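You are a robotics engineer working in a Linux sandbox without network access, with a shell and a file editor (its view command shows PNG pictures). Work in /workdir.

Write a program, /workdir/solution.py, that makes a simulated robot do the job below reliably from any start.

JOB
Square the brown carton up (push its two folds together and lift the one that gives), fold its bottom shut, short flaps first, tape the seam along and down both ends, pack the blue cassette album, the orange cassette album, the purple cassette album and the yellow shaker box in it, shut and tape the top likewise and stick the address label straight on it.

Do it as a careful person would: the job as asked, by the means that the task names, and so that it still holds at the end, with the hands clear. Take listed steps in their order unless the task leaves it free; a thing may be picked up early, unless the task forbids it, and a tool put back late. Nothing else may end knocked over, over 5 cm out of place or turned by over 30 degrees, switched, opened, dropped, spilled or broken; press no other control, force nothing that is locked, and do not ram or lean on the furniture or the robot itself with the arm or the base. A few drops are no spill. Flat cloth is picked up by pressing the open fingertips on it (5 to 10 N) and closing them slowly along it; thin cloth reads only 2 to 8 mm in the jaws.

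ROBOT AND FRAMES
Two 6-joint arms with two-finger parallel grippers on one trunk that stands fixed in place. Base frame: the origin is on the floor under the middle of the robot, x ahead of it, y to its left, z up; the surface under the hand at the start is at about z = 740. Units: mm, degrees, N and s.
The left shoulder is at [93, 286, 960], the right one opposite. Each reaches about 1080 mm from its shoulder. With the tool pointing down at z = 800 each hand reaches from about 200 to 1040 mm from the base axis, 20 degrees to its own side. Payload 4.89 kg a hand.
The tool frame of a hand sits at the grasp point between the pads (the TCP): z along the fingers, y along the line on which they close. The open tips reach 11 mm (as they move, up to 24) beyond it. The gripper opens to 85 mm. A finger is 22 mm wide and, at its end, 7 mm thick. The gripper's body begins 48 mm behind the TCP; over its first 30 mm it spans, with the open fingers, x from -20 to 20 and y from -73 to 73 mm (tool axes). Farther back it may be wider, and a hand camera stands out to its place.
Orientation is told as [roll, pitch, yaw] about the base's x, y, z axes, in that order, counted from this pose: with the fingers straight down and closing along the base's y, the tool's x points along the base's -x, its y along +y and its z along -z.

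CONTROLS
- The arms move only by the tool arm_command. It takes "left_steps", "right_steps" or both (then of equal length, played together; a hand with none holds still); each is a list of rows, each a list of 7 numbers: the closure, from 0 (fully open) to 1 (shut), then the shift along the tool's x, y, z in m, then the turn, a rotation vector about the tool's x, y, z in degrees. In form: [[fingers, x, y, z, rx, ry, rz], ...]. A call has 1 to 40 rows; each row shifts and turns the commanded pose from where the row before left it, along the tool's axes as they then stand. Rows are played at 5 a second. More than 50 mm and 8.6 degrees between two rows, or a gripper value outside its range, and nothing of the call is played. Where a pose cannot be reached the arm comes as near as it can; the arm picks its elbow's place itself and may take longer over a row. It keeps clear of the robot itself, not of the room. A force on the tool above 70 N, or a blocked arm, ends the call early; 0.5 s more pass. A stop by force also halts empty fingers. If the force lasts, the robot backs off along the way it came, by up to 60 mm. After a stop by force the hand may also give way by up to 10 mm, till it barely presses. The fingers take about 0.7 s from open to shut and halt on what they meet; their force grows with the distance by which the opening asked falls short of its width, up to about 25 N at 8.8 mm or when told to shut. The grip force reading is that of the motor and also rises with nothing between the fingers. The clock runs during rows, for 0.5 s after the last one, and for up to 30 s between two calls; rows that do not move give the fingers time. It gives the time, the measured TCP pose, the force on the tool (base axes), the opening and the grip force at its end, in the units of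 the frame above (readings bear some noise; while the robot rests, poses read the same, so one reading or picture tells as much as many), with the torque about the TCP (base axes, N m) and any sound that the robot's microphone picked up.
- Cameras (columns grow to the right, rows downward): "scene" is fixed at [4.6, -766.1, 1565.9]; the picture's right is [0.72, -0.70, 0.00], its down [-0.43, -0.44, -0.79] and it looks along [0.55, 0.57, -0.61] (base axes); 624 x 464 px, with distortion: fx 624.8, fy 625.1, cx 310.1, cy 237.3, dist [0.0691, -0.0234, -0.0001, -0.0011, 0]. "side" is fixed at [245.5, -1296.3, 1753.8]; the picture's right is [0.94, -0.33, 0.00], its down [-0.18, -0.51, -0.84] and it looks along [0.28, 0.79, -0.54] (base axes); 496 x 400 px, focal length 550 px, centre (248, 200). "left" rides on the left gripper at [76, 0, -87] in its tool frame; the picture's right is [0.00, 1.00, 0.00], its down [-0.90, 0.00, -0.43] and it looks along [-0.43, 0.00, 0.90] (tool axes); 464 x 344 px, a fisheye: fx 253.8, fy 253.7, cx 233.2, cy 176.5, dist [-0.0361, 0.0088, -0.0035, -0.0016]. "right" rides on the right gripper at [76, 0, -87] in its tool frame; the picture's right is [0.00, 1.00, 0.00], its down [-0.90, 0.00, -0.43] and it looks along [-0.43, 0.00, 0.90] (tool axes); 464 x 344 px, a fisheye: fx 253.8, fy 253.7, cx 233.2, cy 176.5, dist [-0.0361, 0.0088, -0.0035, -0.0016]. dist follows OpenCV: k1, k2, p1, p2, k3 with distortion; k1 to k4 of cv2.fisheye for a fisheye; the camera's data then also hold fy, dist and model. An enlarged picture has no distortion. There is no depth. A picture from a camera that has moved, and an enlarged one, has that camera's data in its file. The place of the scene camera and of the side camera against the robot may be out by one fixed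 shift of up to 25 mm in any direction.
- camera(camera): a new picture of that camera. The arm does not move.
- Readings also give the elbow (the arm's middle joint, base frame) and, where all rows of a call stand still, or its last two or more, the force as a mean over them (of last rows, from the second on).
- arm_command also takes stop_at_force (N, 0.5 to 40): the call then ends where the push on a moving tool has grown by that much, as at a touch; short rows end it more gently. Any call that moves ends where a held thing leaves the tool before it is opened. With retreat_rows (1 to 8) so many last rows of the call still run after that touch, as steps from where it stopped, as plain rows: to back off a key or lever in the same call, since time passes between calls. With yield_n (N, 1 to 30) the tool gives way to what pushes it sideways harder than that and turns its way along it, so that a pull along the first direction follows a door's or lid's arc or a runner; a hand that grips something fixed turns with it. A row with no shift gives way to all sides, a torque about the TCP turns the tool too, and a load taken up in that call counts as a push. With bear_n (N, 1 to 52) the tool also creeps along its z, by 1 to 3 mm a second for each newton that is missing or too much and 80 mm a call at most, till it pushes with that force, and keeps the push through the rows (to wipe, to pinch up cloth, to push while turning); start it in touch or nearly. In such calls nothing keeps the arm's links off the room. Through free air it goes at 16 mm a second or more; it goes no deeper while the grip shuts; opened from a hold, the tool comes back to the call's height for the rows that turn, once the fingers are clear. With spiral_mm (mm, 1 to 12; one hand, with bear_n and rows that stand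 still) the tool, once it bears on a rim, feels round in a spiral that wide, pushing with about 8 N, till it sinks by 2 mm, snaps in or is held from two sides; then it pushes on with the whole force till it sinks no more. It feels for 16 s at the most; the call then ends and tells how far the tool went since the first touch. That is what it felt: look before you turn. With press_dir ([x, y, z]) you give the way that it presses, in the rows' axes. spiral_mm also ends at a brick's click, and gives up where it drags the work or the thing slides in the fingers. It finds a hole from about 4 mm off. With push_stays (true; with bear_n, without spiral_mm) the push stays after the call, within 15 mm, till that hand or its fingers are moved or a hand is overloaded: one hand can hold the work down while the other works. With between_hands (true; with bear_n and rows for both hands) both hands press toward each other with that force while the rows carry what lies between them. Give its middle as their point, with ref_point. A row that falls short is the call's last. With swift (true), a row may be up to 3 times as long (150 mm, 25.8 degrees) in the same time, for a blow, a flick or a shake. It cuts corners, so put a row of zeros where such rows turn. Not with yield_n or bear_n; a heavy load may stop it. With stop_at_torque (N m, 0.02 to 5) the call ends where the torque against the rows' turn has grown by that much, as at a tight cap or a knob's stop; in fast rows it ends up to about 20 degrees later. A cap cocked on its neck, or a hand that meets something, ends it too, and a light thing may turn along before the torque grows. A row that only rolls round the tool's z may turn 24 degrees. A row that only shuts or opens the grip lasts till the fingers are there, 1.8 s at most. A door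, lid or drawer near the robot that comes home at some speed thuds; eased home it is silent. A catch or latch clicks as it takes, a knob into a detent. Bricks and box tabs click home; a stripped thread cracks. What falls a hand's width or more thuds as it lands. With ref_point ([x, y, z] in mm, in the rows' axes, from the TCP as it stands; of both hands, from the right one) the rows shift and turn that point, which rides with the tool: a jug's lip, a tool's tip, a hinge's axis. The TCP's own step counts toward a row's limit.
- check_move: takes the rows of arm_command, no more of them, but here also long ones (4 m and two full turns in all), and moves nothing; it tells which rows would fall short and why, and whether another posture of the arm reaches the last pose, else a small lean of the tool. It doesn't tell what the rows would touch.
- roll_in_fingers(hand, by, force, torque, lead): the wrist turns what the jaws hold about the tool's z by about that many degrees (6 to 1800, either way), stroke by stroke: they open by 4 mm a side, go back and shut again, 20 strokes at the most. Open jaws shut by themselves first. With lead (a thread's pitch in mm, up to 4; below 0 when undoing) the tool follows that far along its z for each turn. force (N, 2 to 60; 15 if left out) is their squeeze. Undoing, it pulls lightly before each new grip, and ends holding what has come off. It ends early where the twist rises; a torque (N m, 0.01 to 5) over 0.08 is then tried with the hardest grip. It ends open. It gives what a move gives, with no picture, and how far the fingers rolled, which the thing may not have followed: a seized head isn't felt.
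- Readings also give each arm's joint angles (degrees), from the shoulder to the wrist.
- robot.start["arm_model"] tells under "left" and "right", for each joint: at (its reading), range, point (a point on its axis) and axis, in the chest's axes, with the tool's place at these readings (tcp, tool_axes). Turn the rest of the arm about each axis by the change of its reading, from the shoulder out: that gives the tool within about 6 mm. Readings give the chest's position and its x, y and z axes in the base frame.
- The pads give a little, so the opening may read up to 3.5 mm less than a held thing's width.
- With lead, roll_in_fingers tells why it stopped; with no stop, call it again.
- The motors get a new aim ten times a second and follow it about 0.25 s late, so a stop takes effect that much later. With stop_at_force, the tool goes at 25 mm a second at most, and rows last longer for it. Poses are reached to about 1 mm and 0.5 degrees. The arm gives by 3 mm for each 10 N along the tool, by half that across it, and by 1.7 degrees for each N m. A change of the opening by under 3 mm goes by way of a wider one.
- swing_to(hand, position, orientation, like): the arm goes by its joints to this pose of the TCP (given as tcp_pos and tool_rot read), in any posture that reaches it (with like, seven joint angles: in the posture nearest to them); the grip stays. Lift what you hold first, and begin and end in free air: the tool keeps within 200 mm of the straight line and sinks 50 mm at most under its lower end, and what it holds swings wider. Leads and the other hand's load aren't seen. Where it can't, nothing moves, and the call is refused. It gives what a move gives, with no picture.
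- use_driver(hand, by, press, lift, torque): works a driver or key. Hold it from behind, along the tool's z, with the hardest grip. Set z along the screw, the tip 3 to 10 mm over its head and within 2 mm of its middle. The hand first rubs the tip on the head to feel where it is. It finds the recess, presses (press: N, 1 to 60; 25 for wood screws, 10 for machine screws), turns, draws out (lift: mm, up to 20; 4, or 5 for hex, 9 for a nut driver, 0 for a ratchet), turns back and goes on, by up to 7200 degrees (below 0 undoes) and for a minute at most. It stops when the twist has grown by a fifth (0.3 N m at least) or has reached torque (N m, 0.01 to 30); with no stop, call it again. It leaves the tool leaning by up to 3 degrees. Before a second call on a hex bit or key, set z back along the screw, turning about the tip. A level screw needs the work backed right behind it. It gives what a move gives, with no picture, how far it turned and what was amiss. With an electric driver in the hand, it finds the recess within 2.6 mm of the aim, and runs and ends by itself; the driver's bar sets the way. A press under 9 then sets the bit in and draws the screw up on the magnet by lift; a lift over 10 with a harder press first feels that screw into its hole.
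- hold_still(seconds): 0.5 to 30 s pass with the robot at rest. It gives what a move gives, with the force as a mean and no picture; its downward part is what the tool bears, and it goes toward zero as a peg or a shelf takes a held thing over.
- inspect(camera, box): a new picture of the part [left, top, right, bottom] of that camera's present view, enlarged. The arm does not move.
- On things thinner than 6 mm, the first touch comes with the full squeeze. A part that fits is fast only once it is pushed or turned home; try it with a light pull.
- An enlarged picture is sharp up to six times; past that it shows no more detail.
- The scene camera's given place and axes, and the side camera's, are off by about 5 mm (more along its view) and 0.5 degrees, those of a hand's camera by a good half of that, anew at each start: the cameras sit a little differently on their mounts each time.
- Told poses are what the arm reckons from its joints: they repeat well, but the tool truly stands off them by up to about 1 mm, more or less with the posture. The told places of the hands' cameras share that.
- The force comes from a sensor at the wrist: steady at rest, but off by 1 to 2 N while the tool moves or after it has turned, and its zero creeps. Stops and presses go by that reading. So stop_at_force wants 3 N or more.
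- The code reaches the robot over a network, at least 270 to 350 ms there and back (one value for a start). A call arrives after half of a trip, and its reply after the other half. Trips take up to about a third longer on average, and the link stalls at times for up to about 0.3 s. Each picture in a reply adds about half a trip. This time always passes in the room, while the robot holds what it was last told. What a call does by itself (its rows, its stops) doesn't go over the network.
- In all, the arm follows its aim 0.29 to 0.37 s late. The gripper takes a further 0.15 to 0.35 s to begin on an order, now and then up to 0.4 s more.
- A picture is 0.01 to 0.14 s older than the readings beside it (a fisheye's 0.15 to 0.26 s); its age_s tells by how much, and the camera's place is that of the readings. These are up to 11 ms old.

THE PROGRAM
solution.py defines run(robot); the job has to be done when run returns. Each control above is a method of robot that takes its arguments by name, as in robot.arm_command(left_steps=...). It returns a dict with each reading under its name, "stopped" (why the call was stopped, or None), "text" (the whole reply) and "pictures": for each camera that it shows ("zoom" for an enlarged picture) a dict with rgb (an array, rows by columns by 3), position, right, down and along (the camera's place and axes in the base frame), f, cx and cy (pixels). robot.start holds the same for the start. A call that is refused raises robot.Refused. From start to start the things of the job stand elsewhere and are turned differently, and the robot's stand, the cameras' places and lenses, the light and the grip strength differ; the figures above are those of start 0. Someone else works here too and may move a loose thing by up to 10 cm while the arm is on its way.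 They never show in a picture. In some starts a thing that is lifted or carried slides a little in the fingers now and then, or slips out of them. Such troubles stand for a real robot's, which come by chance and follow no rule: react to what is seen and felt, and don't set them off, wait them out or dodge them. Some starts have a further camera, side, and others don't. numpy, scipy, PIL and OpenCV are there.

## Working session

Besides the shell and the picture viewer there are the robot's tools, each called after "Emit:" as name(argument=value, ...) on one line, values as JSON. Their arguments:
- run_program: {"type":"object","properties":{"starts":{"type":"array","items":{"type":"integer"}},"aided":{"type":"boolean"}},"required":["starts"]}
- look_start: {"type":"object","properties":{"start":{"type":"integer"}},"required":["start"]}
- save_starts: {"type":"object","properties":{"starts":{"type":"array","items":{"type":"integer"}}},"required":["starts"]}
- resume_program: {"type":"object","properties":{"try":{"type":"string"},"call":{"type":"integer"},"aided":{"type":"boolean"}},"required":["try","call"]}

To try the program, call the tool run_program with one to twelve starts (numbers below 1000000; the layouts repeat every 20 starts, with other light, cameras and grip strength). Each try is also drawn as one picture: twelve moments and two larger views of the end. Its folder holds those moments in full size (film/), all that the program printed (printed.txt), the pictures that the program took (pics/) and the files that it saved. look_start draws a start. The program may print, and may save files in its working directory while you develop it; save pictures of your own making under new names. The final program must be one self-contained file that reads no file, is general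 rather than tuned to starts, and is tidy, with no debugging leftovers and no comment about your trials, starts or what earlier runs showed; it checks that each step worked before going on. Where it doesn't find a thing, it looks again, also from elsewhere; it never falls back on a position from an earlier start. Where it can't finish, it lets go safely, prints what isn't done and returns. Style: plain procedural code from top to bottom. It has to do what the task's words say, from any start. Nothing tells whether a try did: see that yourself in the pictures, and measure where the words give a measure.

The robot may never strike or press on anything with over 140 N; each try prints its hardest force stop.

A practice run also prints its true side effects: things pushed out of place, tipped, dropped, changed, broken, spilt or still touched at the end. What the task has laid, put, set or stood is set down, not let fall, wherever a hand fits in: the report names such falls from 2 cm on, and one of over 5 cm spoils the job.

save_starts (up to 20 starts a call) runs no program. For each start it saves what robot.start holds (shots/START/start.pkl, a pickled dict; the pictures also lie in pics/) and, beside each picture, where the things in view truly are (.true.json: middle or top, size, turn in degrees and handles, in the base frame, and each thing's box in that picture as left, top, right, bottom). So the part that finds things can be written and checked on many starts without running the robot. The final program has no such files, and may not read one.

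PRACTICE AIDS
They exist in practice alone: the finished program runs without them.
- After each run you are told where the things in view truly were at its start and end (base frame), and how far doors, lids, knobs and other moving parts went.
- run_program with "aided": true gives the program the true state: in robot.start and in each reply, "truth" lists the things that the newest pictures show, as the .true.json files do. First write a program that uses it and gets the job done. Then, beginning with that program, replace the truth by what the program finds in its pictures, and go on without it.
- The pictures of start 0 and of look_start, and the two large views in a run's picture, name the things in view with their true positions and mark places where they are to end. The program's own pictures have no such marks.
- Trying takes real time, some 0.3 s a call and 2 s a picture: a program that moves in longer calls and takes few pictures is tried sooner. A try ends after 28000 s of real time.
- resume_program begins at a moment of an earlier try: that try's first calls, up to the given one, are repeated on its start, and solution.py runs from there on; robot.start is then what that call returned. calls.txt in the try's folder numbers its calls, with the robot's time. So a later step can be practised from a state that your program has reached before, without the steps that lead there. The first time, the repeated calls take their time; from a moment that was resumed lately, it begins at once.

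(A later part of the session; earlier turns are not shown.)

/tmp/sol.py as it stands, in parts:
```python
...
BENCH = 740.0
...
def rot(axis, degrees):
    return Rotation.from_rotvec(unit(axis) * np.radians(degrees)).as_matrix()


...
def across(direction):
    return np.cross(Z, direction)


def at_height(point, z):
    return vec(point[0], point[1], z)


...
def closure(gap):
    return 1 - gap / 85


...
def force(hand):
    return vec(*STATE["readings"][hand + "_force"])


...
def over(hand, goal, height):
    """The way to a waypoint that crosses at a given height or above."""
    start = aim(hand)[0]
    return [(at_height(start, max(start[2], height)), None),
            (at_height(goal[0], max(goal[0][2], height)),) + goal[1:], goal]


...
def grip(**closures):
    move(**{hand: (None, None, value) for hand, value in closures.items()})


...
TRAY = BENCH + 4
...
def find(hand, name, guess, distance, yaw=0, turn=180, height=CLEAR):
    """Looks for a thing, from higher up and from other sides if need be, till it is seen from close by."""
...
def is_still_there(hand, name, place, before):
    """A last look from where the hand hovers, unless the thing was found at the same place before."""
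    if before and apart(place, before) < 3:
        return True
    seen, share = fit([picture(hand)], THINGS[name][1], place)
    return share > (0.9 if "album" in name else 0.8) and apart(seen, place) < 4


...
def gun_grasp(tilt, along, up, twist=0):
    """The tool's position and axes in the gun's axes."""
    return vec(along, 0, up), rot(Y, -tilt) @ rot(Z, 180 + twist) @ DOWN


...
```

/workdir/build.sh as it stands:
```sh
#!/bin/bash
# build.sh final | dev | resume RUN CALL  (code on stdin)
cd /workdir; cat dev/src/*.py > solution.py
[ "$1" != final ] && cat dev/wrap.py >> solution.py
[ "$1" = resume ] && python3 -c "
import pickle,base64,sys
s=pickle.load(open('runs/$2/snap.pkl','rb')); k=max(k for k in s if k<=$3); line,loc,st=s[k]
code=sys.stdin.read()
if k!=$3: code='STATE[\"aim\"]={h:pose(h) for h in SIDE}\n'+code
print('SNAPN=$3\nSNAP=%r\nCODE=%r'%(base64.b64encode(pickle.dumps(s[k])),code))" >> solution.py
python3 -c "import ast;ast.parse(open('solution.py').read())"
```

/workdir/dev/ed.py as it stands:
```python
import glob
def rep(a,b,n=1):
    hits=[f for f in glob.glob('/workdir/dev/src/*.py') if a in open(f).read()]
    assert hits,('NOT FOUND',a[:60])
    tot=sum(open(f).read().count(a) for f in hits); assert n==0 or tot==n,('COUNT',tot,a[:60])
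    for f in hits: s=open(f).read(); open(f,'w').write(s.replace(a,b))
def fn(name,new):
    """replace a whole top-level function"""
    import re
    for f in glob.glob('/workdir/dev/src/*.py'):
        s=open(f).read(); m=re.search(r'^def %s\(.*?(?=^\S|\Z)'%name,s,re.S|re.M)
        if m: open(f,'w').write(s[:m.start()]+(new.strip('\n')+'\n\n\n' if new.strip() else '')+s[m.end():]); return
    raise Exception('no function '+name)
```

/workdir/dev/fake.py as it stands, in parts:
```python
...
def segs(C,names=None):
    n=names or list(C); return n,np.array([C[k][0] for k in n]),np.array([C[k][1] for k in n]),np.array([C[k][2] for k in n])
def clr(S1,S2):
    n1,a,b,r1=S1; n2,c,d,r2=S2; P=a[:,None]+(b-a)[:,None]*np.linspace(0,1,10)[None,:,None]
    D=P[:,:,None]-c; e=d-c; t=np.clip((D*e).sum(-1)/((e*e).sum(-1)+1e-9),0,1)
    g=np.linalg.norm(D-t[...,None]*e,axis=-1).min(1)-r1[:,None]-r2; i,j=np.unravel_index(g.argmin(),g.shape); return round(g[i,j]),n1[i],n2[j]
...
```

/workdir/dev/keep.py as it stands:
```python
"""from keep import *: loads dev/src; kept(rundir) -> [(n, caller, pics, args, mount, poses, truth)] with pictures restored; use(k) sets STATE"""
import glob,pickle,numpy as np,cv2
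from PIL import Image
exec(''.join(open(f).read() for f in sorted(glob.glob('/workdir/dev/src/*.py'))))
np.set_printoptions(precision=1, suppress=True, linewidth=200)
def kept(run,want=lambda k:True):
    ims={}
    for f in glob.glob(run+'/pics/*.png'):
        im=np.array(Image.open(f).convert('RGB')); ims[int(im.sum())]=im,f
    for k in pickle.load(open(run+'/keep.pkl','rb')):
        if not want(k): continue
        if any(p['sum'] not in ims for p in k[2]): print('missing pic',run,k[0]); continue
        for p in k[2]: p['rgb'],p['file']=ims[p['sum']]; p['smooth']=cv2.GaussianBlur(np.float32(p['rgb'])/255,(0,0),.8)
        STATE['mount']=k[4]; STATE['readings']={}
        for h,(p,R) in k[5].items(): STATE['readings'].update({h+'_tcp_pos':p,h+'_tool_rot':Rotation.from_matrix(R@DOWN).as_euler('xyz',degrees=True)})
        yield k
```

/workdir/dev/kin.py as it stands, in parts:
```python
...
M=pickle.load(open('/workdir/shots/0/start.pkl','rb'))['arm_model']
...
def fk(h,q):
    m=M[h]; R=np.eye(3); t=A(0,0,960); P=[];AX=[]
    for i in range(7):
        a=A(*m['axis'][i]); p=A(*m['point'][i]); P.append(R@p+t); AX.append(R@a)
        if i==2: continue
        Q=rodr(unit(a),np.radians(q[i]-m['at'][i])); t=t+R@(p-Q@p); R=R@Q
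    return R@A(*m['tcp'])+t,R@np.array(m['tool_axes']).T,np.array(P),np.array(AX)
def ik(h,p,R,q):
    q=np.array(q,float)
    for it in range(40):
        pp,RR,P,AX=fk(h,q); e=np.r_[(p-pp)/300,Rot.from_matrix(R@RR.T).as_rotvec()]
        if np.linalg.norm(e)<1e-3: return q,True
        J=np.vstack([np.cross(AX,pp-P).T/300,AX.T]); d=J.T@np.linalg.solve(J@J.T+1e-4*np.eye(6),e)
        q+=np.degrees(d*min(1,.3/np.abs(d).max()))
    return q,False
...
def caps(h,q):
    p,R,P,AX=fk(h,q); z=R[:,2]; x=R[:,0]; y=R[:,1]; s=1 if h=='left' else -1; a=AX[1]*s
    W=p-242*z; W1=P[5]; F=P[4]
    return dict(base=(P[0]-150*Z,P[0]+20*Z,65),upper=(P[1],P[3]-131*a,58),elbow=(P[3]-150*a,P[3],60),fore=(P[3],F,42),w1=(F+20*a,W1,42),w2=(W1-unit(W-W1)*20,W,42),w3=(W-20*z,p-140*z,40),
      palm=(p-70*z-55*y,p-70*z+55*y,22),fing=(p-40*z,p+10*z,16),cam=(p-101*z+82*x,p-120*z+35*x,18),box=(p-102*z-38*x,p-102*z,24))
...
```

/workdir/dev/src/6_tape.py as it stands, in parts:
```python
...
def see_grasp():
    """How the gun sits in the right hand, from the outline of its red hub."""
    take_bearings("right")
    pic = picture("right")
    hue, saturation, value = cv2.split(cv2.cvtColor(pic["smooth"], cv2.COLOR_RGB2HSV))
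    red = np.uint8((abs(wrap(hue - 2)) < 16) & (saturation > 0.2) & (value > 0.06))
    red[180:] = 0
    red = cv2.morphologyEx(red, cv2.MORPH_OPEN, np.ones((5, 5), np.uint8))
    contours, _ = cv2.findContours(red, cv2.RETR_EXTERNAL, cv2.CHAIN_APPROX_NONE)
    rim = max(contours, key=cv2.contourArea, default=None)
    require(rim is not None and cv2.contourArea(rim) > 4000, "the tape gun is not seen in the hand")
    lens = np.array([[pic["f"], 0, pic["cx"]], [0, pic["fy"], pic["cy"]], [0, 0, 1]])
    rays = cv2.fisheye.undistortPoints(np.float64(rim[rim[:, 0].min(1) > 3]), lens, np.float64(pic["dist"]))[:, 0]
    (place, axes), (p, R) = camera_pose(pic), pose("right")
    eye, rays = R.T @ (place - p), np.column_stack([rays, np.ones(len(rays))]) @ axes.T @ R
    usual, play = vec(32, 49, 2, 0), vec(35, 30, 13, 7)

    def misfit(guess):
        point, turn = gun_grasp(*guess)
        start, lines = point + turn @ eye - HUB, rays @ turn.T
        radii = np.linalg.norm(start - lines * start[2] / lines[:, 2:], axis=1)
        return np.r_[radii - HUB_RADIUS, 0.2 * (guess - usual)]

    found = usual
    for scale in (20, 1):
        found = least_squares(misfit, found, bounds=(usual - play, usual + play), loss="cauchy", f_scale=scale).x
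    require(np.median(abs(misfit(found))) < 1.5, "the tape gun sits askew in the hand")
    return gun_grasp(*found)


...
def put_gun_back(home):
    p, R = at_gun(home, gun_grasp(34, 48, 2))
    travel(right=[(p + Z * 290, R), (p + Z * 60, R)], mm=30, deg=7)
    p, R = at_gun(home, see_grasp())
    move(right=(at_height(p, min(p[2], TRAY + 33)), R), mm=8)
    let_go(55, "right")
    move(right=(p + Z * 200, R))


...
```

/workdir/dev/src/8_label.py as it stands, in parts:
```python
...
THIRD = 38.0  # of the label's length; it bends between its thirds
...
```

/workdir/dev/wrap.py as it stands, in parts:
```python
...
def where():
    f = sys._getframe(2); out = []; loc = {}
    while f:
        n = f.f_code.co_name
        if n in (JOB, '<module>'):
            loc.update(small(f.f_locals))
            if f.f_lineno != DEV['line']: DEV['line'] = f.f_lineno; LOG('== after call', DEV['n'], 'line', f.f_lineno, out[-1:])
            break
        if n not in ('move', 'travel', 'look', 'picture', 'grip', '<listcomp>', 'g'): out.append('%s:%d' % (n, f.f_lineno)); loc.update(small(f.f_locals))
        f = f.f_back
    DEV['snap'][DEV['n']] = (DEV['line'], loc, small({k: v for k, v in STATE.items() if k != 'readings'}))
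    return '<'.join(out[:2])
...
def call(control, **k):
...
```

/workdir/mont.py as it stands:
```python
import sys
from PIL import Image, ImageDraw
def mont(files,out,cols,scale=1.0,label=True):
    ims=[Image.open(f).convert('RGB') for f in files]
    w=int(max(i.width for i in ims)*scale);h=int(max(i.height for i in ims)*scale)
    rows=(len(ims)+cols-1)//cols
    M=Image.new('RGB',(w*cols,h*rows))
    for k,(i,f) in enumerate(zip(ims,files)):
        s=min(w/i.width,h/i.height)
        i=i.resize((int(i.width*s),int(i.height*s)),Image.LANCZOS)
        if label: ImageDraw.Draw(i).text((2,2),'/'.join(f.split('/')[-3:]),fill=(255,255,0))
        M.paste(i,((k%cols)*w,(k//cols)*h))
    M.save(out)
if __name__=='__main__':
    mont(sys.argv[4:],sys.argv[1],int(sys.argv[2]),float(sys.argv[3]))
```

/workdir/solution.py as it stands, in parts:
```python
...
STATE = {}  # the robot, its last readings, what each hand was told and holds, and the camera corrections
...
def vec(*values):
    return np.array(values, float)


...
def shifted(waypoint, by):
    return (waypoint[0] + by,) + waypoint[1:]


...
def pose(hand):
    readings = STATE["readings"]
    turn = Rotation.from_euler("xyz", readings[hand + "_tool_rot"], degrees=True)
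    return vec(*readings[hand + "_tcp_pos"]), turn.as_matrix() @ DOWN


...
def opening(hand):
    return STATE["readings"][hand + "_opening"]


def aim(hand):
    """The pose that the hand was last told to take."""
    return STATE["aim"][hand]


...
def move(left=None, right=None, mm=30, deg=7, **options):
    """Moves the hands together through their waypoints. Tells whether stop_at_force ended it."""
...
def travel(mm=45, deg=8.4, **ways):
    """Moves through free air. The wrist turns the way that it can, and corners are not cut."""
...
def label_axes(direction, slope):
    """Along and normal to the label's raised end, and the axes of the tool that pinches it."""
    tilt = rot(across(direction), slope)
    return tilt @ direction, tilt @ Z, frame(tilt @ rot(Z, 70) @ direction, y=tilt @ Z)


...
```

Emit:
resume_program(try="046_start10", call=322, aided=true)

```text
start 10: the program ran to its end; ended at 910 s after 49 calls; force stops 0; side effects: none; picture: runs/047_start10/film.png
truly, at the start (base frame, mm): brown carton middle [633.0, 189.0, 742.0], turned -89.0 degrees; blue cassette album middle [646.0, 544.0, 780.0], turned 142.0 degrees; brown carton inside top [591.0, 188.0, 821.0], turned -89.0 degrees; orange cassette album middle [603.0, 483.0, 780.0], turned 144.0 degrees; purple cassette album middle [560.0, 423.0, 780.0], turned 146.0 degrees; yellow shaker box middle [684.0, 613.0, 778.0], turned 148.0 degrees; address label middle [576.0, -169.0, 819.0], turned -90.0 degrees; brown carton back bottom flap middle [548.0, 32.0, 751.0], turned to 0.0 degrees (shut 90.0, open 0.0); brown carton back wall middle [636.0, 34.0, 751.0], turned to 178.0 degrees (shut 90.0, open 0.0); label feeder middle [602.0, -169.0, 781.0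], turned -90.0 degrees; brown carton back top flap middle [724.0, 35.0, 751.0], turned to 0.0 degrees (shut 90.0, open 0.0); brown carton front bottom flap middle [546.0, 187.0, 742.0], turned to 0.0 degrees (shut 90.0, open 0.0); brown carton left bottom flap middle [549.0, 225.0, 748.0], turned to 0.0 degrees (shut 90.0, open 0.0); brown carton left wall middle [633.0, 226.0, 748.0], turned to 2.0 degrees (shut 90.0, open 0.0); brown carton front top flap middle [721.0, 190.0, 742.0], turned to 0.0 degrees (shut 90.0, open 0.0); order tray middle [623.0, 511.0, 746.0], turned 144.0 degrees
truly, at the end (base frame, mm): brown carton middle [597.0, 20.0, 790.0], turned 152.0 degrees; blue cassette album middle [701.0, 41.0, 783.0], turned 62.0 degrees; brown carton inside top [634.0, 90.0, 748.0], turned 152.0 degrees; orange cassette album middle [551.0, 123.0, 783.0], turned 62.0 degrees; purple cassette album middle [608.0, 94.0, 781.0], turned 64.0 degrees; yellow shaker box middle [659.0, 79.0, 780.0], turned 153.0 degrees; address label middle [598.0, -460.0, 740.0], turned -81.0 degrees; red tape gun middle [651.0, -300.0, 773.0], turned 4.0 degrees; brown carton right top flap middle [564.0, 129.0, 834.0], turned to 89.7 degrees (shut 90.0, open 0.0); order tray middle [623.0, 511.0, 746.0], turned 144.0 degrees; brown carton back top flap middle [648.0, 128.0, 838.0], turned to 90.0 degrees (shut 90.0, open 0.0); brown carton right wall middle [528.0, 146.0, 790.0], turned to 87.7 degrees (shut 90.0, open 0.0); label feeder middle [602.0, -169.0, 781.0], turned -90.0 degrees; packing tray middle [662.0, -240.0, 744.0], turned -90.0 degrees; brown carton back wall middle [666.0, 163.0, 790.0], turned to 92.3 degrees (shut 90.0, open 0.0); brown carton front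 top flap middle [616.0, 55.0, 838.0], turned to 89.9 degrees (shut 90.0, open 0.0)
truly, parts that move: brown carton back bottom flap turns from 90 (shut) to 0 (open) degrees: 0 at the start, -0.9 to 90 on the way, 90 at the end; brown carton back wall turns from 90 (shut) to 0 (open) degrees: 178 at the start, 59.7 to 178 on the way, 92.3 at the end; brown carton back top flap turns from 90 (shut) to 0 (open) degrees: 0 at the start, -1.9 to 90.3 on the way, 90 at the end; brown carton front bottom flap turns from 90 (shut) to 0 (open) degrees: 0 at the start, -7.2 to 90 on the way, 90 at the end; brown carton left bottom flap turns from 90 (shut) to 0 (open) degrees: 0 at the start, -0.1 to 89.7 on the way, 89.7 at the end; brown carton left wall turns from 90 (shut) to 0 (open) degrees: 2 at the start, 2 to 120.3 on the way, 87.7 at the end; brown carton front top flap turns from 90 (shut) to 0 (open) degrees: 0 at the start, 0 to 90.3 on the way, 89.9 at the end; brown carton left top flap turns from 90 (shut) to 0 (open) degrees: 0 at the start, -0.6 to 90.4 on the way, 89.7 at the end
FAIL after call 46 ['do_job:1251', 'square_up:677', 'find_flat:612', 'find:519']
Stopped: the flat carton was not found. Not done: square the carton up, fold the bottom shut, tape the bottom, pack the four things, fold the top shut, tape the top, stick the label on.
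calls 49 clock 909.4
```

```bash
cd /workdir; sed -i "s/if n in (JOB, '<module>'):/if n in (JOB, 'run', '<module>'):/" dev/wrap.py; sed -i 's/^import pickle,base64,sys$/import pickle,base64,sys\ndef __getattr__(n):\n    if n.startswith("__"): raise AttributeError(n)\n    return type(n,(),{})/; s/"__"/'"'__'"'/' build.sh
cat > /tmp/code.txt <<'E'
def see(tag):
    r = call("camera", camera="right"); t=[t for t in r['truth'] if t['name']=='address label']
    print(tag, pose("right")[0], t and t[0]['centre'], opening("right"), STATE["readings"]["right_grasp_force"])
see('pinched')
for i in range(4):
    move(right=shifted(aim("right"), -along * 10), mm=4); see('pull')
move(right=shifted(aim("right"), Z * 90), mm=10); see('up')
call("hold_still", seconds=10); see('wait')
travel(right=(vec(560,-206,990),None),mm=25); see('a')
travel(right=(vec(654,-45,990),label_axes(-carton[1],45)[2]),mm=25); see('b')
E
./build.sh resume 046_start10 322 < /tmp/code.txt && tail -c 200 solution.py
```

```text
ee(\'up\')\ncall("hold_still", seconds=10); see(\'wait\')\ntravel(right=(vec(560,-206,990),None),mm=25); see(\'a\')\ntravel(right=(vec(654,-45,990),label_axes(-carton[1],45)[2]),mm=25); see(\'b\')\n'
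```

Emit:
resume_program(try="046_start10", call=322, aided=true)

```text
start 10: the program ran to its end; ended at 847 s after 18 calls; force stops 0; side effects: none; picture: runs/048_start10/film.png
truly, at the start (base frame, mm): brown carton middle [633.0, 189.0, 742.0], turned -89.0 degrees; blue cassette album middle [646.0, 544.0, 780.0], turned 142.0 degrees; brown carton inside top [591.0, 188.0, 821.0], turned -89.0 degrees; orange cassette album middle [603.0, 483.0, 780.0], turned 144.0 degrees; purple cassette album middle [560.0, 423.0, 780.0], turned 146.0 degrees; yellow shaker box middle [684.0, 613.0, 778.0], turned 148.0 degrees; address label middle [576.0, -169.0, 819.0], turned -90.0 degrees; brown carton back bottom flap middle [548.0, 32.0, 751.0], turned to 0.0 degrees (shut 90.0, open 0.0); brown carton back wall middle [636.0, 34.0, 751.0], turned to 178.0 degrees (shut 90.0, open 0.0); label feeder middle [602.0, -169.0, 781.0], turned -90.0 degrees; brown carton back top flap middle [724.0, 35.0, 751.0], turned to 0.0 degrees (shut 90.0, open 0.0); brown carton front bottom flap middle [546.0, 187.0, 742.0], turned to 0.0 degrees (shut 90.0, open 0.0); brown carton left bottom flap middle [549.0, 225.0, 748.0], turned to 0.0 degrees (shut 90.0, open 0.0); brown carton left wall middle [633.0, 226.0, 748.0], turned to 2.0 degrees (shut 90.0, open 0.0); brown carton front top flap middle [721.0, 190.0, 742.0], turned to 0.0 degrees (shut 90.0, open 0.0); order tray middle [623.0, 511.0, 746.0], turned 144.0 degrees
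truly, at the end (base frame, mm): brown carton middle [597.0, 20.0, 790.0], turned 152.0 degrees; address label middle [716.0, -155.0, 747.0], turned -171.0 degrees; brown carton front top flap middle [616.0, 55.0, 838.0], turned to 89.9 degrees (shut 90.0, open 0.0); brown carton left top flap middle [699.0, 54.0, 834.0], turned to 89.7 degrees (shut 90.0, open 0.0); brown carton back top flap middle [648.0, 128.0, 838.0], turned to 90.0 degrees (shut 90.0, open 0.0); brown carton left wall middle [735.0, 37.0, 790.0], turned to 87.7 degrees (shut 90.0, open 0.0); brown carton right top flap middle [564.0, 129.0, 834.0], turned to 89.7 degrees (shut 90.0, open 0.0); label feeder middle [602.0, -169.0, 781.0], turned -90.0 degrees; brown carton back wall middle [666.0, 163.0, 790.0], turned to 92.3 degrees (shut 90.0, open 0.0); brown carton right wall middle [528.0, 146.0, 790.0], turned to 87.7 degrees (shut 90.0, open 0.0); packing tray middle [662.0, -240.0, 744.0], turned -90.0 degrees; red tape gun middle [651.0, -300.0, 773.0], turned 4.0 degrees; order tray middle [623.0, 511.0, 746.0], turned 144.0 degrees; carton leaflet middle [954.0, 133.0, 873.0], turned -93.0 degrees
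truly, parts that move: brown carton back bottom flap turns from 90 (shut) to 0 (open) degrees: 0 at the start, 0 to 0 on the way, 0 at the end; brown carton back wall turns from 90 (shut) to 0 (open) degrees: 178 at the start, 92.3 to 178 on the way, 92.3 at the end; brown carton back top flap turns from 90 (shut) to 0 (open) degrees: 0 at the start, 0 to 90 on the way, 90 at the end; brown carton front bottom flap turns from 90 (shut) to 0 (open) degrees: 0 at the start, 0 to 90 on the way, 90 at the end; brown carton left bottom flap turns from 90 (shut) to 0 (open) degrees: 0 at the start, 0 to 0 on the way, 0 at the end; brown carton left wall turns from 90 (shut) to 0 (open) degrees: 2 at the start, 2 to 87.7 on the way, 87.7 at the end; brown carton front top flap turns from 90 (shut) to 0 (open) degrees: 0 at the start, 0 to 89.9 on the way, 89.9 at the end; brown carton left top flap turns from 90 (shut) to 0 (open) degrees: 89.7 at the start, 89.7 to 89.7 on the way, 89.7 at the end
pinched [ 533.9 -206.5  845.6] [599.0, -166.0, 824.0] 0.7 15.5
pull [ 527.4 -206.6  852.4] [591.0, -167.0, 828.0] 0.4 15.9
pull [ 521.3 -205.5  860.2] [583.0, -166.0, 833.0] 0.4 15.3
pull [ 515.1 -206.   867.5] [576.0, -167.0, 837.0] 0.4 15.7
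pull [ 508.3 -206.1  875.9] [568.0, -167.0, 840.0] 0.4 15.5
up [ 508.6 -205.9  965. ] [552.0, -168.0, 904.0] 0.4 16.0
wait [ 508.6 -205.9  964.8] [551.0, -169.0, 904.0] 0.4 15.6
a [ 559.3 -207.   988.8] [601.0, -169.0, 928.0] 0.4 15.8
b [653.6 -46.1 989.9] [716.0, -155.0, 747.0] 0.0 19.0
calls 340 clock 846.8
```

```bash
cd /workdir; ls runs/048_start10/pics/*.png | tr '\n' ' '; ls runs/038_start9/pics/*.png | tr '\n' ' '; cat runs/038_start9/printed.txt | cut -c1-160 | head -30; grep -h 'LOC label' runs/04[56]*/log.txt | awk 'NR%1==0' | grep -v 'q0.[0-7]' | cut -c8-80 | tail -32
```

```text
runs/048_start10/pics/373_right.png runs/048_start10/pics/375_right.png runs/048_start10/pics/377_right.png runs/048_start10/pics/379_right.png runs/048_start10/pics/381_right.png runs/048_start10/pics/383_right.png runs/048_start10/pics/385_right.png runs/048_start10/pics/387_right.png runs/048_start10/pics/390_right.png runs/038_start9/pics/325_zoom.png runs/038_start9/pics/330_left.png runs/038_start9/pics/331_zoom.png runs/038_start9/pics/333_left.png runs/038_start9/pics/334_zoom.png runs/038_start9/pics/336_left.png runs/038_start9/pics/337_zoom.png runs/038_start9/pics/339_left.png runs/038_start9/pics/340_zoom.png runs/038_start9/pics/342_left.png runs/038_start9/pics/343_zoom.png runs/038_start9/pics/345_left.png runs/038_start9/pics/346_zoom.png runs/038_start9/pics/348_left.png runs/038_start9/pics/349_zoom.png runs/038_start9/pics/352_left.png runs/038_start9/pics/353_zoom.png runs/038_start9/pics/355_left.png runs/038_start9/pics/356_zoom.png runs/038_start9/pics/358_left.png runs/038_start9/pics/359_zoom.png pre [ 405. -278.  828.] F [-0.2  0.2  1.2] 36.4 [469.0, -247.0, 819.0] -95.0 0 [818.0, 820.0] [495.0, -249.0, 781.0] 0
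[-44.5, 18.1, 0.0, 151.7, 111.1, 30.5, -14.0]
0 [ 425. -280.  828.] F [-2.   0.9  0.2] 36.7 [469.0, -247.0, 820.0] -95.0 0 [818.0, 821.0] [495.0, -249.0, 781.0] 0
10 [ 426. -280.  834.] F [-0.3  0.4  0.5] 36.4 [469.0, -247.0, 822.0] -95.0 0 [818.0, 827.0] [495.0, -249.0, 781.0] 0
30 [ 430. -280.  847.] F [0.  0.  0.4] 36.4 [472.0, -247.0, 829.0] -95.0 0 [818.0, 841.0] [495.0, -249.0, 781.0] 0
50 [ 439. -281.  857.] F [-0.2  0.   0.5] 36.4 [476.0, -247.0, 834.0] -95.0 0 [818.0, 850.0] [495.0, -249.0, 781.0] 0
shut [ 425. -280.  845.] F [0.4 0.2 1. ] 0.4 [476.0, -246.0, 834.0] -94.0 1 [819.0, 849.0] [495.0, -249.0, 781.0] 0
5 [ 422. -280.  849.] F [0.1 0.5 1.1] 0.4 [473.0, -246.0, 836.0] -94.0 7 [819.0, 853.0] [495.0, -249.0, 781.0] 0
15 [ 415. -279.  857.] F [0.2 0.6 0.7] 0.4 [466.0, -246.0, 839.0] -95.0 17 [818.0, 861.0] [495.0, -249.0, 781.0] 0
40 [ 399. -278.  876.] F [0.1 0.6 0.2] 0.4 [447.0, -245.0, 849.0] -94.0 32 [819.0, 880.0] [495.0, -249.0, 781.0] 0
80 [ 374. -275.  906.] F [0.1 0.4 0.5] 0.4 [409.0, -241.0, 865.0] -93.0 55 [819.0, 911.0] [495.0, -249.0, 781.0] 0
label ok [ 558.8 -271.8] -1.7 s0.48 q0.99 err [-0.2  0.2] 0.3 
label ok [ 559.2 -271.9] -1.8 s0.50 q1.00 err [0.2 0.1] 0.2 
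label ok [ 561.1 -271.5] -0.6 s0.50 q0.89 err [2.1 0.5] 1.4 
label ok [ 571.4 -323.7] 2.2 s0.44 q0.98 err [-0.6  0.3] 0.2 
label ok [ 636.7 -172.1] 0.9 s0.44 q0.98 err [-0.3 -1.1] -0.1 
label ok [ 636.8 -171.9] 1.1 s0.47 q1.00 err [-0.2 -0.9] 0.1 
label ok [ 637.2 -171.8] 1.2 s0.49 q0.83 err [ 0.2 -0.8] 0.2 
label ok [ 404.7 -173.2] 0.7 s0.48 q0.98 err [-2.3 -0.2] 0.7 
label ok [ 475.3 -221.6] 1.8 s0.45 q0.98 err [ 0.3 -0.6] -0.2 
label ok [ 475.  -221.7] 1.7 s0.45 q0.99 err [ 0.  -0.7] -0.3 
label ok [ 475.7 -219.8] 3.4 s0.48 q0.89 err [0.7 1.2] 1.4 
label ok [ 473.8 -186.8] -0.0 s0.48 q0.98 err [-0.2  1.2] -0.0 
label ok [ 414.4 -182.8] -0.2 s0.43 q0.97 err [-0.6  0.2] -0.2 
label ok [ 414.7 -182.7] -0.2 s0.46 q1.00 err [-0.3  0.3] -0.2 
label ok [ 416.1 -181.1] 1.9 s0.47 q0.86 err [1.1 1.9] 1.9 
label ok [ 420.4 -385.9] -3.2 s0.47 q0.99 err [0.4 0.1] -0.2 
label ok [ 420.  -386.1] -3.3 s0.49 q1.00 err [ 0.  -0.1] -0.3 
label ok [ 572.9 -167.9] 0.4 s0.41 q0.99 err [-3.1  1.1] 0.4 
label ok [ 574.2 -168.1] 0.6 s0.36 q1.00 err [-1.8  0.9] 0.6 
label ok [ 506.5 -327.3] -1.3 s0.47 q0.98 err [-0.5  0.7] 0.7 
label ok [ 613.2 -343.1] 0.3 s0.44 q0.98 err [-0.8  0.9] 0.3 
label ok [ 613.3 -343.4] 0.3 s0.44 q1.00 err [-0.7  0.6] 0.3 
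label ok [ 506.5 -261.2] -2.1 s0.44 q0.97 err [-1.5 -1.2] -0.1 
label ok [ 503.2 -218.8] 1.6 s0.46 q0.94 err [-1.8  0.2] -0.4 
label ok [ 504.2 -218.6] 1.7 s0.43 q0.99 err [-0.8  0.4] -0.3 
label ok [ 473.4 -187.5] -0.3 s0.44 q0.98 err [-0.6  0.5] -0.3 
label ok [ 473.3 -188. ] -0.2 s0.48 q1.00 err [-0.7  0. ] -0.2 
label ok [ 603.3 -275.3] 1.6 s0.46 q0.95 err [ 0.3 -0.3] -0.4 
label ok [ 551.2 -242.5] 1.0 s0.50 q0.97 err [-0.8 -0.5] -0.0 
label ok [ 551.5 -242.8] 0.9 s0.48 q1.00 err [-0.5 -0.8] -0.1 
label ok [ 571.5 -324.2] 2.5 s0.42 q0.97 err [-0.5 -0.2] 0.5 
label ok [ 407.1 -173.4] 0.6 s0.44 q0.98 err [ 0.1 -0.4] 0.6 
```

```bash
cd /workdir; python3 mont.py /tmp/m.png 3 0.8 runs/048_start10/pics/{373,383}_right.png runs/038_start9/pics/{334,337,343,346}_zoom.png; for r in 046_start{1,5,14,16,17}; do grep -E 'pick_label:119[5-8]' runs/$r/log.txt | awk '{$1="";$2="";$3="";printf "%s |",$0}'; echo; done
```

```text
   r[ 376 -421 828] F[-0.5 0.4 -0.6] o36.1 |   r[ 376 -421 846] F[0.4 0. 0.2] o0.3 |   r[ 350 -419 876] F[ 0.6 -0.1 -0.4] o0.3 |
   r[ 511 -280 828] F[-1.5 -1. 0.2] o36.5 |   r[ 511 -281 845] F[-0.3 -0.9 1.5] o0.4 |   r[ 485 -281 876] F[-0.4 -1.2 0.3] o0.4 |
   r[ 572 -381 827] F[-0.7 0. -0.4] o36.0 |   r[ 572 -382 845] F[0.5 0. 1.6] o0.4 |   r[ 546 -382 876] F[-0.1 0. -0.3] o0.4 |
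   r[ 464 -256 828] F[-0.7 0. -0.8] o36.3 |   r[ 464 -258 846] F[ 0.3 0.7 -0.1] o0.4 |   r[ 438 -258 876] F[ 0. 0.4 -0.8] o0.4 |
   r[ 432 -224 827] F[0.3 0.1 0.4] o36.0 |   r[ 432 -225 845] F[2.6 2.6 2.9] o0.3 |   r[ 406 -225 876] F[0.7 0.1 0.1] o0.3 |
```

View /tmp/m.png

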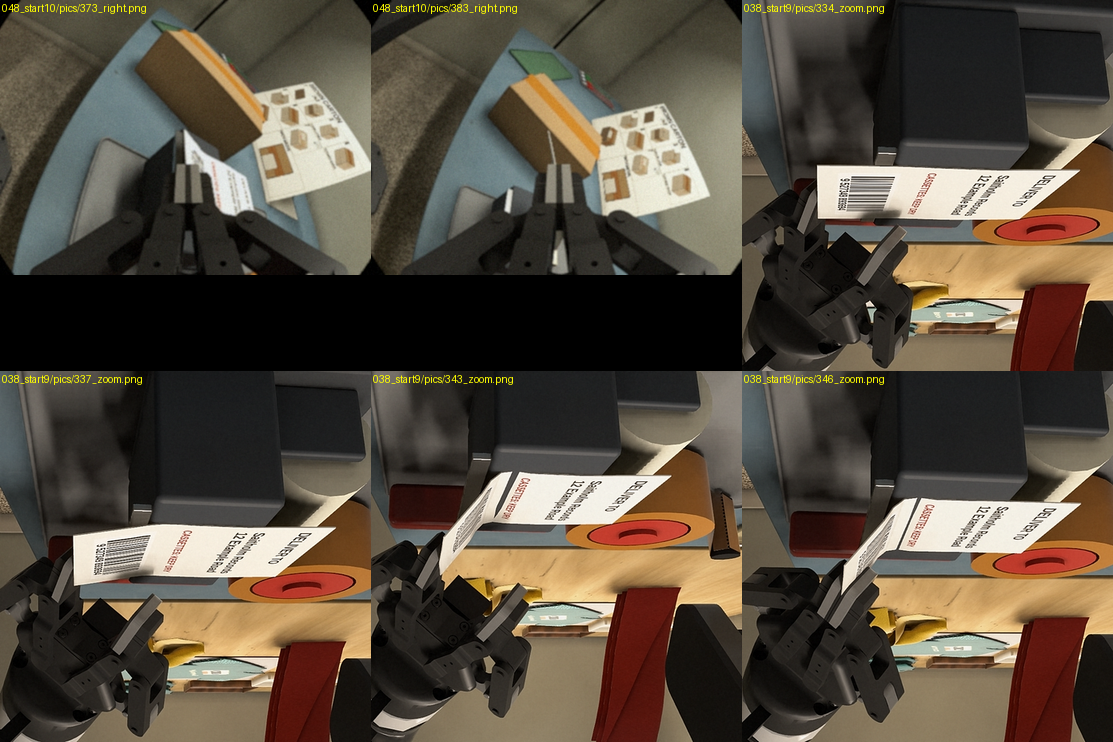

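```bash
cd /workdir
cat > /tmp/pre.txt <<'E'
def see(tag):
    r = call("camera", camera="right"); t=[t for t in r['truth'] if t['name']=='address label']; f=[t for t in r['truth'] if t['name']=='label feeder']
    print(tag, np.int32(pose("right")[0]), force("right"), t and (t[0]['centre'], t[0]['yaw'], t[0].get('tilt')), f and f[0]['centre'], opening("right"))
globals().update(see=see)
E
cat /tmp/pre.txt - > /tmp/code.txt <<'E'
def at_end(slope, gap, m=middle, d=direction, along=along, normal=normal, R=R):
    side=across(d)
    end = m - d * THIRD / 2 - rot(side, slope) @ d * THIRD
    return end + along * 12 - side * 14 - R[:, 2] * 24 + normal * gap / 2, R, closure(gap)
travel(right=over("right", shifted(at_end(0, 36), Z * 40 - direction * 25), BENCH + 220), mm=30)
move(right=[shifted(at_end(0, 36), -direction * 20), at_end(0, 36)], mm=5, stop_at_force=5); see(0)
for s in (5,10,20,30,40,50): move(right=at_end(s,36),mm=3); see(s)
for g in (28,16,0): move(right=at_end(50,g),mm=3); see('g%d'%g)
E
./build.sh resume 046_start10 318 < /tmp/code.txt && echo ok
```

```text
ok
```

Emit:
resume_program(try="046_start10", call=318, aided=true)

```text
start 10: the program ran to its end; ended at 829 s after 21 calls; force stops 0; side effects: to label is still touched; picture: runs/049_start10/film.png
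truly, at the start (base frame, mm): brown carton middle [633.0, 189.0, 742.0], turned -89.0 degrees; blue cassette album middle [646.0, 544.0, 780.0], turned 142.0 degrees; brown carton inside top [591.0, 188.0, 821.0], turned -89.0 degrees; orange cassette album middle [603.0, 483.0, 780.0], turned 144.0 degrees; purple cassette album middle [560.0, 423.0, 780.0], turned 146.0 degrees; yellow shaker box middle [684.0, 613.0, 778.0], turned 148.0 degrees; address label middle [576.0, -169.0, 819.0], turned -90.0 degrees; brown carton back bottom flap middle [548.0, 32.0, 751.0], turned to 0.0 degrees (shut 90.0, open 0.0); brown carton back wall middle [636.0, 34.0, 751.0], turned to 178.0 degrees (shut 90.0, open 0.0); label feeder middle [602.0, -169.0, 781.0], turned -90.0 degrees; brown carton back top flap middle [724.0, 35.0, 751.0], turned to 0.0 degrees (shut 90.0, open 0.0); brown carton front bottom flap middle [546.0, 187.0, 742.0], turned to 0.0 degrees (shut 90.0, open 0.0); brown carton left bottom flap middle [549.0, 225.0, 748.0], turned to 0.0 degrees (shut 90.0, open 0.0); brown carton left wall middle [633.0, 226.0, 748.0], turned to 2.0 degrees (shut 90.0, open 0.0); brown carton front top flap middle [721.0, 190.0, 742.0], turned to 0.0 degrees (shut 90.0, open 0.0); order tray middle [623.0, 511.0, 746.0], turned 144.0 degrees
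truly, at the end (base frame, mm): brown carton middle [597.0, 20.0, 790.0], turned 152.0 degrees; blue cassette album middle [701.0, 41.0, 783.0], turned 62.0 degrees; brown carton inside top [634.0, 90.0, 748.0], turned 152.0 degrees; orange cassette album middle [551.0, 123.0, 783.0], turned 62.0 degrees; purple cassette album middle [608.0, 94.0, 781.0], turned 64.0 degrees; yellow shaker box middle [659.0, 79.0, 780.0], turned 153.0 degrees; address label middle [582.0, -169.0, 834.0], turned -89.0 degrees; label feeder middle [602.0, -168.0, 781.0], turned -90.0 degrees; packing tray middle [662.0, -240.0, 744.0], turned -90.0 degrees; red tape gun middle [651.0, -300.0, 773.0], turned 4.0 degrees; brown carton front top flap middle [616.0, 55.0, 838.0], turned to 89.9 degrees (shut 90.0, open 0.0); brown carton front bottom flap middle [616.0, 55.0, 742.0], turned to 90.0 degrees (shut 90.0, open 0.0); brown carton left top flap middle [699.0, 54.0, 834.0], turned to 89.7 degrees (shut 90.0, open 0.0); brown carton left wall middle [735.0, 37.0, 790.0], turned to 87.7 degrees (shut 90.0, open 0.0); brown carton left bottom flap middle [699.0, 54.0, 745.0], turned to 89.7 degrees (shut 90.0, open 0.0); brown carton right top flap middle [564.0, 129.0, 834.0], turned to 89.7 degrees (shut 90.0, open 0.0)
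truly, parts that move: brown carton back bottom flap turns from 90 (shut) to 0 (open) degrees: 0 at the start, -0.9 to 90 on the way, 90 at the end; brown carton back wall turns from 90 (shut) to 0 (open) degrees: 178 at the start, 59.7 to 178 on the way, 92.3 at the end; brown carton back top flap turns from 90 (shut) to 0 (open) degrees: 0 at the start, -1.9 to 90.3 on the way, 90 at the end; brown carton front bottom flap turns from 90 (shut) to 0 (open) degrees: 0 at the start, -7.2 to 90 on the way, 90 at the end; brown carton left bottom flap turns from 90 (shut) to 0 (open) degrees: 0 at the start, -0.1 to 89.7 on the way, 89.7 at the end; brown carton left wall turns from 90 (shut) to 0 (open) degrees: 2 at the start, 2 to 120.3 on the way, 87.7 at the end; brown carton front top flap turns from 90 (shut) to 0 (open) degrees: 0 at the start, 0 to 90.3 on the way, 89.9 at the end; brown carton left top flap turns from 90 (shut) to 0 (open) degrees: 0 at the start, -0.6 to 90.4 on the way, 89.7 at the end
0 [ 533 -206  827] [-0.2  0.1  0.1] ([576.0, -169.0, 819.0], -90.0, 0) [602.0, -169.0, 781.0] 36.4
5 [ 533 -206  830] [-0.4 -0.3  0.3] ([576.0, -169.0, 819.0], -90.0, 0) [602.0, -169.0, 781.0] 36.7
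10 [ 533 -206  833] [ 0.7 -0.1  0. ] ([576.0, -169.0, 820.0], -90.0, 0) [602.0, -169.0, 781.0] 36.7
20 [ 535 -205  839] [-1.1 -1.6  0.7] ([577.0, -169.0, 824.0], -90.0, 0) [602.0, -168.0, 781.0] 36.7
30 [ 538 -205  846] [-0.3 -0.1  0.2] ([578.0, -169.0, 827.0], -90.0, 0) [602.0, -168.0, 781.0] 36.7
40 [ 542 -205  851] [ 0.6 -0.6  0.3] ([580.0, -169.0, 830.0], -90.0, 0) [602.0, -168.0, 781.0] 36.7
50 [ 546 -205  856] [-0.2 -0.6  0.1] ([582.0, -169.0, 833.0], -90.0, 0) [602.0, -168.0, 781.0] 36.7
g28 [ 543 -205  853] [ 0.6 -0.2  0.2] ([582.0, -169.0, 833.0], -90.0, 0) [602.0, -168.0, 781.0] 27.5
g16 [ 538 -205  849] [-0.1  0.1  0.3] ([584.0, -168.0, 826.0], -89.0, 20) [602.0, -168.0, 781.0] 15.7
g0 [ 533 -206  845] [ 1.9 -2.7  3.3] ([582.0, -169.0, 834.0], -89.0, 0) [602.0, -168.0, 781.0] 0.4
calls 339 clock 828.9
```

```bash
cd /workdir; cat > /tmp/e.py <<'E'
import sys; sys.path.insert(0,'/workdir/dev')
from ed import *
fn('pick_label','''
def pick_label(guess):
    """Raises the label's free end with the lower finger, pinches it and draws the label off the feeder."""
    for again in range(4):
        before, guess = again and guess, find("right", "label", guess, 220, turn=60, height=BENCH + 200)
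        middle, direction = guess
        along, normal, R = label_axes(direction, 50)
        side = across(direction)

        def at_end(slope, gap=34):
            end = middle - direction * THIRD / 2 - rot(side, slope) @ direction * THIRD
            return end + along * 12 - side * 14 - R[:, 2] * 24 + normal * gap / 2, R, closure(gap)

        travel(right=over("right", shifted(at_end(0), Z * 40 - direction * 20), BENCH + 220), mm=30)
        approach = [shifted(at_end(-2), -direction * 20), at_end(-2)]
        if is_still_there("right", "label", guess, before) and not move(right=approach, mm=5, stop_at_force=5):
            # The shutting fingers bend it the rest of the way, before it can spring off the feeder.
            move(right=[at_end(12), at_end(25), at_end(25)], mm=3)
            grip(right=1)
            move(right=shifted(aim("right"), -along * 40), mm=4)
        move(right=shifted(aim("right"), Z * 90), mm=10)
        if 0.15 < opening("right") < 2:
            return
    raise RuntimeError("the label could not be gripped")
''')
E
python3 /tmp/e.py; cat /tmp/pre.txt - > /tmp/code.txt <<'E'
def at_end(slope, gap=34, m=middle-direction*1, d=direction, along=along, normal=normal, R=R):
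    side=across(d)
    end = m - d * THIRD / 2 - rot(side, slope) @ d * THIRD
    return end + along * 12 - side * 14 - R[:, 2] * 24 + normal * gap / 2, R, closure(gap)
travel(right=over("right", shifted(at_end(0), Z * 40 - direction * 20), BENCH + 220), mm=30)
for dx in (5.5,0):
    move(right=[shifted(at_end(-2), -direction * 20), shifted(at_end(-2),direction*dx)], mm=5, stop_at_force=5); see(0)
    move(right=[shifted(at_end(12),direction*dx), shifted(at_end(25),direction*dx)], mm=3); see(25)
    if dx: move(right=[shifted(at_end(12),direction*dx), shifted(at_end(-2),direction*dx)], mm=3); see(0)
grip(right=1); see('shut')
move(right=shifted(aim("right"), -along * 40), mm=4); see('pull')
move(right=shifted(aim("right"), Z * 90), mm=10); see('up')
E
./build.sh resume 046_start10 318 < /tmp/code.txt && echo ok
```

```text
ok
```

Emit:
resume_program(try="046_start10", call=318, aided=true)

```text
start 10: the program ran to its end; ended at 833 s after 17 calls; force stops 0; side effects: to label is still touched; picture: runs/050_start10/film.png
truly, at the start (base frame, mm): brown carton middle [633.0, 189.0, 742.0], turned -89.0 degrees; blue cassette album middle [646.0, 544.0, 780.0], turned 142.0 degrees; brown carton inside top [591.0, 188.0, 821.0], turned -89.0 degrees; orange cassette album middle [603.0, 483.0, 780.0], turned 144.0 degrees; purple cassette album middle [560.0, 423.0, 780.0], turned 146.0 degrees; yellow shaker box middle [684.0, 613.0, 778.0], turned 148.0 degrees; address label middle [576.0, -169.0, 819.0], turned -90.0 degrees; brown carton back bottom flap middle [548.0, 32.0, 751.0], turned to 0.0 degrees (shut 90.0, open 0.0); brown carton back wall middle [636.0, 34.0, 751.0], turned to 178.0 degrees (shut 90.0, open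 0.0); label feeder middle [602.0, -169.0, 781.0], turned -90.0 degrees; brown carton back top flap middle [724.0, 35.0, 751.0], turned to 0.0 degrees (shut 90.0, open 0.0); brown carton front bottom flap middle [546.0, 187.0, 742.0], turned to 0.0 degrees (shut 90.0, open 0.0); brown carton left bottom flap middle [549.0, 225.0, 748.0], turned to 0.0 degrees (shut 90.0, open 0.0); brown carton left wall middle [633.0, 226.0, 748.0], turned to 2.0 degrees (shut 90.0, open 0.0); brown carton front top flap middle [721.0, 190.0, 742.0], turned to 0.0 degrees (shut 90.0, open 0.0); order tray middle [623.0, 511.0, 746.0], turned 144.0 degrees
truly, at the end (base frame, mm): brown carton middle [597.0, 20.0, 790.0], turned 152.0 degrees; address label middle [538.0, -168.0, 919.0], turned -92.0 degrees; label feeder middle [603.0, -168.0, 781.0], turned -90.0 degrees; red tape gun middle [652.0, -300.0, 773.0], turned 4.0 degrees; packing tray middle [663.0, -240.0, 744.0], turned -90.0 degrees; brown carton front top flap middle [616.0, 55.0, 838.0], turned to 89.9 degrees (shut 90.0, open 0.0); brown carton left top flap middle [699.0, 54.0, 834.0], turned to 89.7 degrees (shut 90.0, open 0.0); brown carton right top flap middle [564.0, 129.0, 834.0], turned to 89.7 degrees (shut 90.0, open 0.0); brown carton left wall middle [735.0, 37.0, 790.0], turned to 87.7 degrees (shut 90.0, open 0.0); order tray middle [623.0, 511.0, 746.0], turned 144.0 degrees; brown carton back top flap middle [648.0, 128.0, 838.0], turned to 90.0 degrees (shut 90.0, open 0.0); brown carton right wall middle [528.0, 146.0, 790.0], turned to 87.7 degrees (shut 90.0, open 0.0); brown carton back wall middle [666.0, 163.0, 790.0], turned to 92.3 degrees (shut 90.0, open 0.0)
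truly, parts that move: brown carton back bottom flap turns from 90 (shut) to 0 (open) degrees: 0 at the start, 0 to 0 on the way, 0 at the end; brown carton back wall turns from 90 (shut) to 0 (open) degrees: 178 at the start, 92.3 to 178 on the way, 92.3 at the end; brown carton back top flap turns from 90 (shut) to 0 (open) degrees: 0 at the start, 0 to 90 on the way, 90 at the end; brown carton front bottom flap turns from 90 (shut) to 0 (open) degrees: 0 at the start, 0 to 0 on the way, 0 at the end; brown carton left bottom flap turns from 90 (shut) to 0 (open) degrees: 0 at the start, 0 to 0 on the way, 0 at the end; brown carton left wall turns from 90 (shut) to 0 (open) degrees: 2 at the start, 2 to 87.7 on the way, 87.7 at the end; brown carton front top flap turns from 90 (shut) to 0 (open) degrees: 0 at the start, 0 to 89.9 on the way, 89.9 at the end; brown carton left top flap turns from 90 (shut) to 0 (open) degrees: 89.7 at the start, 89.7 to 89.7 on the way, 89.7 at the end
0 [ 537 -204  825] [-1.1 -0.8  0.1] ([576.0, -169.0, 820.0], -90.0, 0) [602.0, -169.0, 781.0] 34.0
25 [ 541 -204  842] [-0.4 -0.8  0.7] ([578.0, -169.0, 829.0], -90.0, 0) [602.0, -169.0, 781.0] 33.7
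0 [ 537 -205  825] [-0.7 -0.1  0.4] ([576.0, -169.0, 819.0], -90.0, 0) [602.0, -169.0, 781.0] 33.7
0 [ 530 -204  825] [0.1 0.2 0. ] ([576.0, -169.0, 819.0], -90.0, 0) [602.0, -169.0, 781.0] 33.7
25 [ 534 -204  842] [-1.6  1.2 -0.2] ([577.0, -169.0, 825.0], -90.0, 0) [602.0, -169.0, 781.0] 34.0
shut [ 535 -205  844] [2.2 1.1 5.4] ([583.0, -168.0, 833.0], -90.0, 0) [603.0, -168.0, 781.0] 0.7
pull [ 508 -205  873] [-0.5  0.2 -0.5] ([554.0, -169.0, 849.0], -92.0, 30) [603.0, -168.0, 781.0] 0.4
up [ 508 -205  963] [ 0.  -0.3  0.1] ([538.0, -168.0, 919.0], -92.0, 59) [603.0, -168.0, 781.0] 0.4
calls 335 clock 832.2
```

```bash
cd /workdir; cat > /tmp/e.py <<'E'
import sys; sys.path.insert(0,'/workdir/dev')
from ed import *
rep('[at_end(12), at_end(25), at_end(25)]','[at_end(12), at_end(25), shifted(at_end(25), -along * 2.5)]')
rep('''    usual, play = vec(32, 49, 2, 0), vec(35, 30, 13, 7)
''','''    usual, limits = vec(32, 49, 2, 0), ((-3, 5, -11, -7), (67, 85, 42, 7))
''')
rep('bounds=(usual - play, usual + play)','bounds=limits')
rep('''    move(right=(at_height(p, min(p[2], TRAY + 33)), R), mm=8)
''','''    move(right=(p - Z * 8, R), mm=5, stop_at_force=9)
''')
E
python3 /tmp/e.py; cat dev/grasps.py; python3 dev/grasps.py runs/046* runs/045* 2>&1 | tail -25 | cut -c1-200; grep -E 'lift_gun' runs/046_start8/log.txt | cut -c1-80
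cat > /tmp/t.py <<'E'
import sys; sys.path.insert(0,'/workdir/dev')
from keep import *
from fake import *
def cl(p,R,h='right'):
    q=np.array(M[h]['at'],float); p0,R0=fk(h,q)[:2]; tv=Rotation.from_matrix(R0.T@R).as_rotvec()
    for f in np.linspace(0,1,30): q,ok=ik(h,p0+(p-p0)*f,R0@Rotation.from_rotvec(tv*f).as_matrix(),q)
    C=caps(h,q); return clr(segs(C,['base','upper']),segs(C,['w1','w2','w3','palm','cam'])),clr(segs(C,['fore']),segs(C,['w3','palm','cam'])),q.round()
for x in (438,443):
  for z in (777,803,832,860,900,950): print(x,z,*cl(vec(x,-328,z),gun_grasp(30,0,0)[1]))
E
python3 /tmp/t.py
```

```text
import sys; sys.path.insert(0,'/workdir/dev')
import keep; from keep import *
fs=[]
for run in sorted(glob.glob('/workdir/runs/*/keep.pkl')):
    run=run[:-9]; out=[]
    for k in kept(run,lambda k:k[1]=='grasp'):
        g=k[6].get('red tape gun')
        if not g: continue
        keep.picture=lambda h:k[2][0]
        r=keep.see_grasp()
        p,R=pose('right'); h=R.T@(vec(*g['handles'][0])-p); d=R.T@(vec(*g['centre'])-p)-h; tau=np.arctan2(d[2],d[0])
        G=gun_grasp(np.degrees(tau),-h@vec(np.cos(tau),0,np.sin(tau)),-h@vec(np.sin(tau),0,-np.cos(tau)))
        err=G[1]@(r[1].T@(ROLLER-r[0])-G[1].T@(ROLLER-G[0])) if r else vec(99,99,99)
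        out.append('%d:%d,%d,%d'%(k[0],*err.round()))
        if abs(err).max()>9: fs.append(k[2][0]['file'])
    if out: print(run[-11:],*out)
open('/tmp/fs','w').write(' '.join(fs[:9]))
Traceback (most recent call last):
  File "/workdir/dev/grasps.py", line 10, in <module>
    r=keep.see_grasp()
  File "<string>", line 849, in see_grasp
  File "<string>", line 127, in take_bearings
KeyError: 'aim'
93 249s lift_gun:902<tape:1021 r[ 442 -328  835] F[-0.5  0.1 -5. ] o22.1
94 252s lift_gun:903<tape:1021 r[ 443 -328 1055] F[ 0.1  0.2 -4.1] o22.1
438 777 (31, 'upper', 'w2') (59, 'fore', 'w3') [ -10.   31.    0.  159.  220.   85. -188.]
438 803 (27, 'upper', 'w2') (66, 'fore', 'w3') [ -10.   22.    0.  159.  210.   85. -188.]
438 832 (27, 'upper', 'w2') (71, 'fore', 'w3') [ -10.   11.    0.  159.  199.   85. -188.]
438 860 (33, 'upper', 'w2') (76, 'fore', 'w3') [ -10.    1.    0.  158.  188.   85. -188.]
438 900 (49, 'upper', 'w2') (79, 'fore', 'w3') [ -10.  -11.    0.  155.  174.   85. -188.]
438 950 (76, 'upper', 'w2') (79, 'fore', 'w3') [ -10.  -21.    0.  150.  158.   85. -188.]
443 777 (36, 'upper', 'w2') (60, 'fore', 'w3') [ -10.   31.    0.  158.  219.   85. -188.]
443 803 (32, 'upper', 'w2') (67, 'fore', 'w3') [ -10.   22.    0.  158.  210.   85. -188.]
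443 832 (32, 'upper', 'w2') (72, 'fore', 'w3') [ -10.   11.    0.  158.  199.   85. -188.]
443 860 (38, 'upper', 'w2') (76, 'fore', 'w3') [ -10.    2.    0.  157.  188.   85. -188.]
443 900 (53, 'upper', 'w2') (79, 'fore', 'w3') [ -10.  -10.    0.  154.  174.   85. -188.]
443 950 (79, 'upper', 'w2') (79, 'fore', 'w3') [ -10.  -20.    0.  150.  159.   85. -188.]
```

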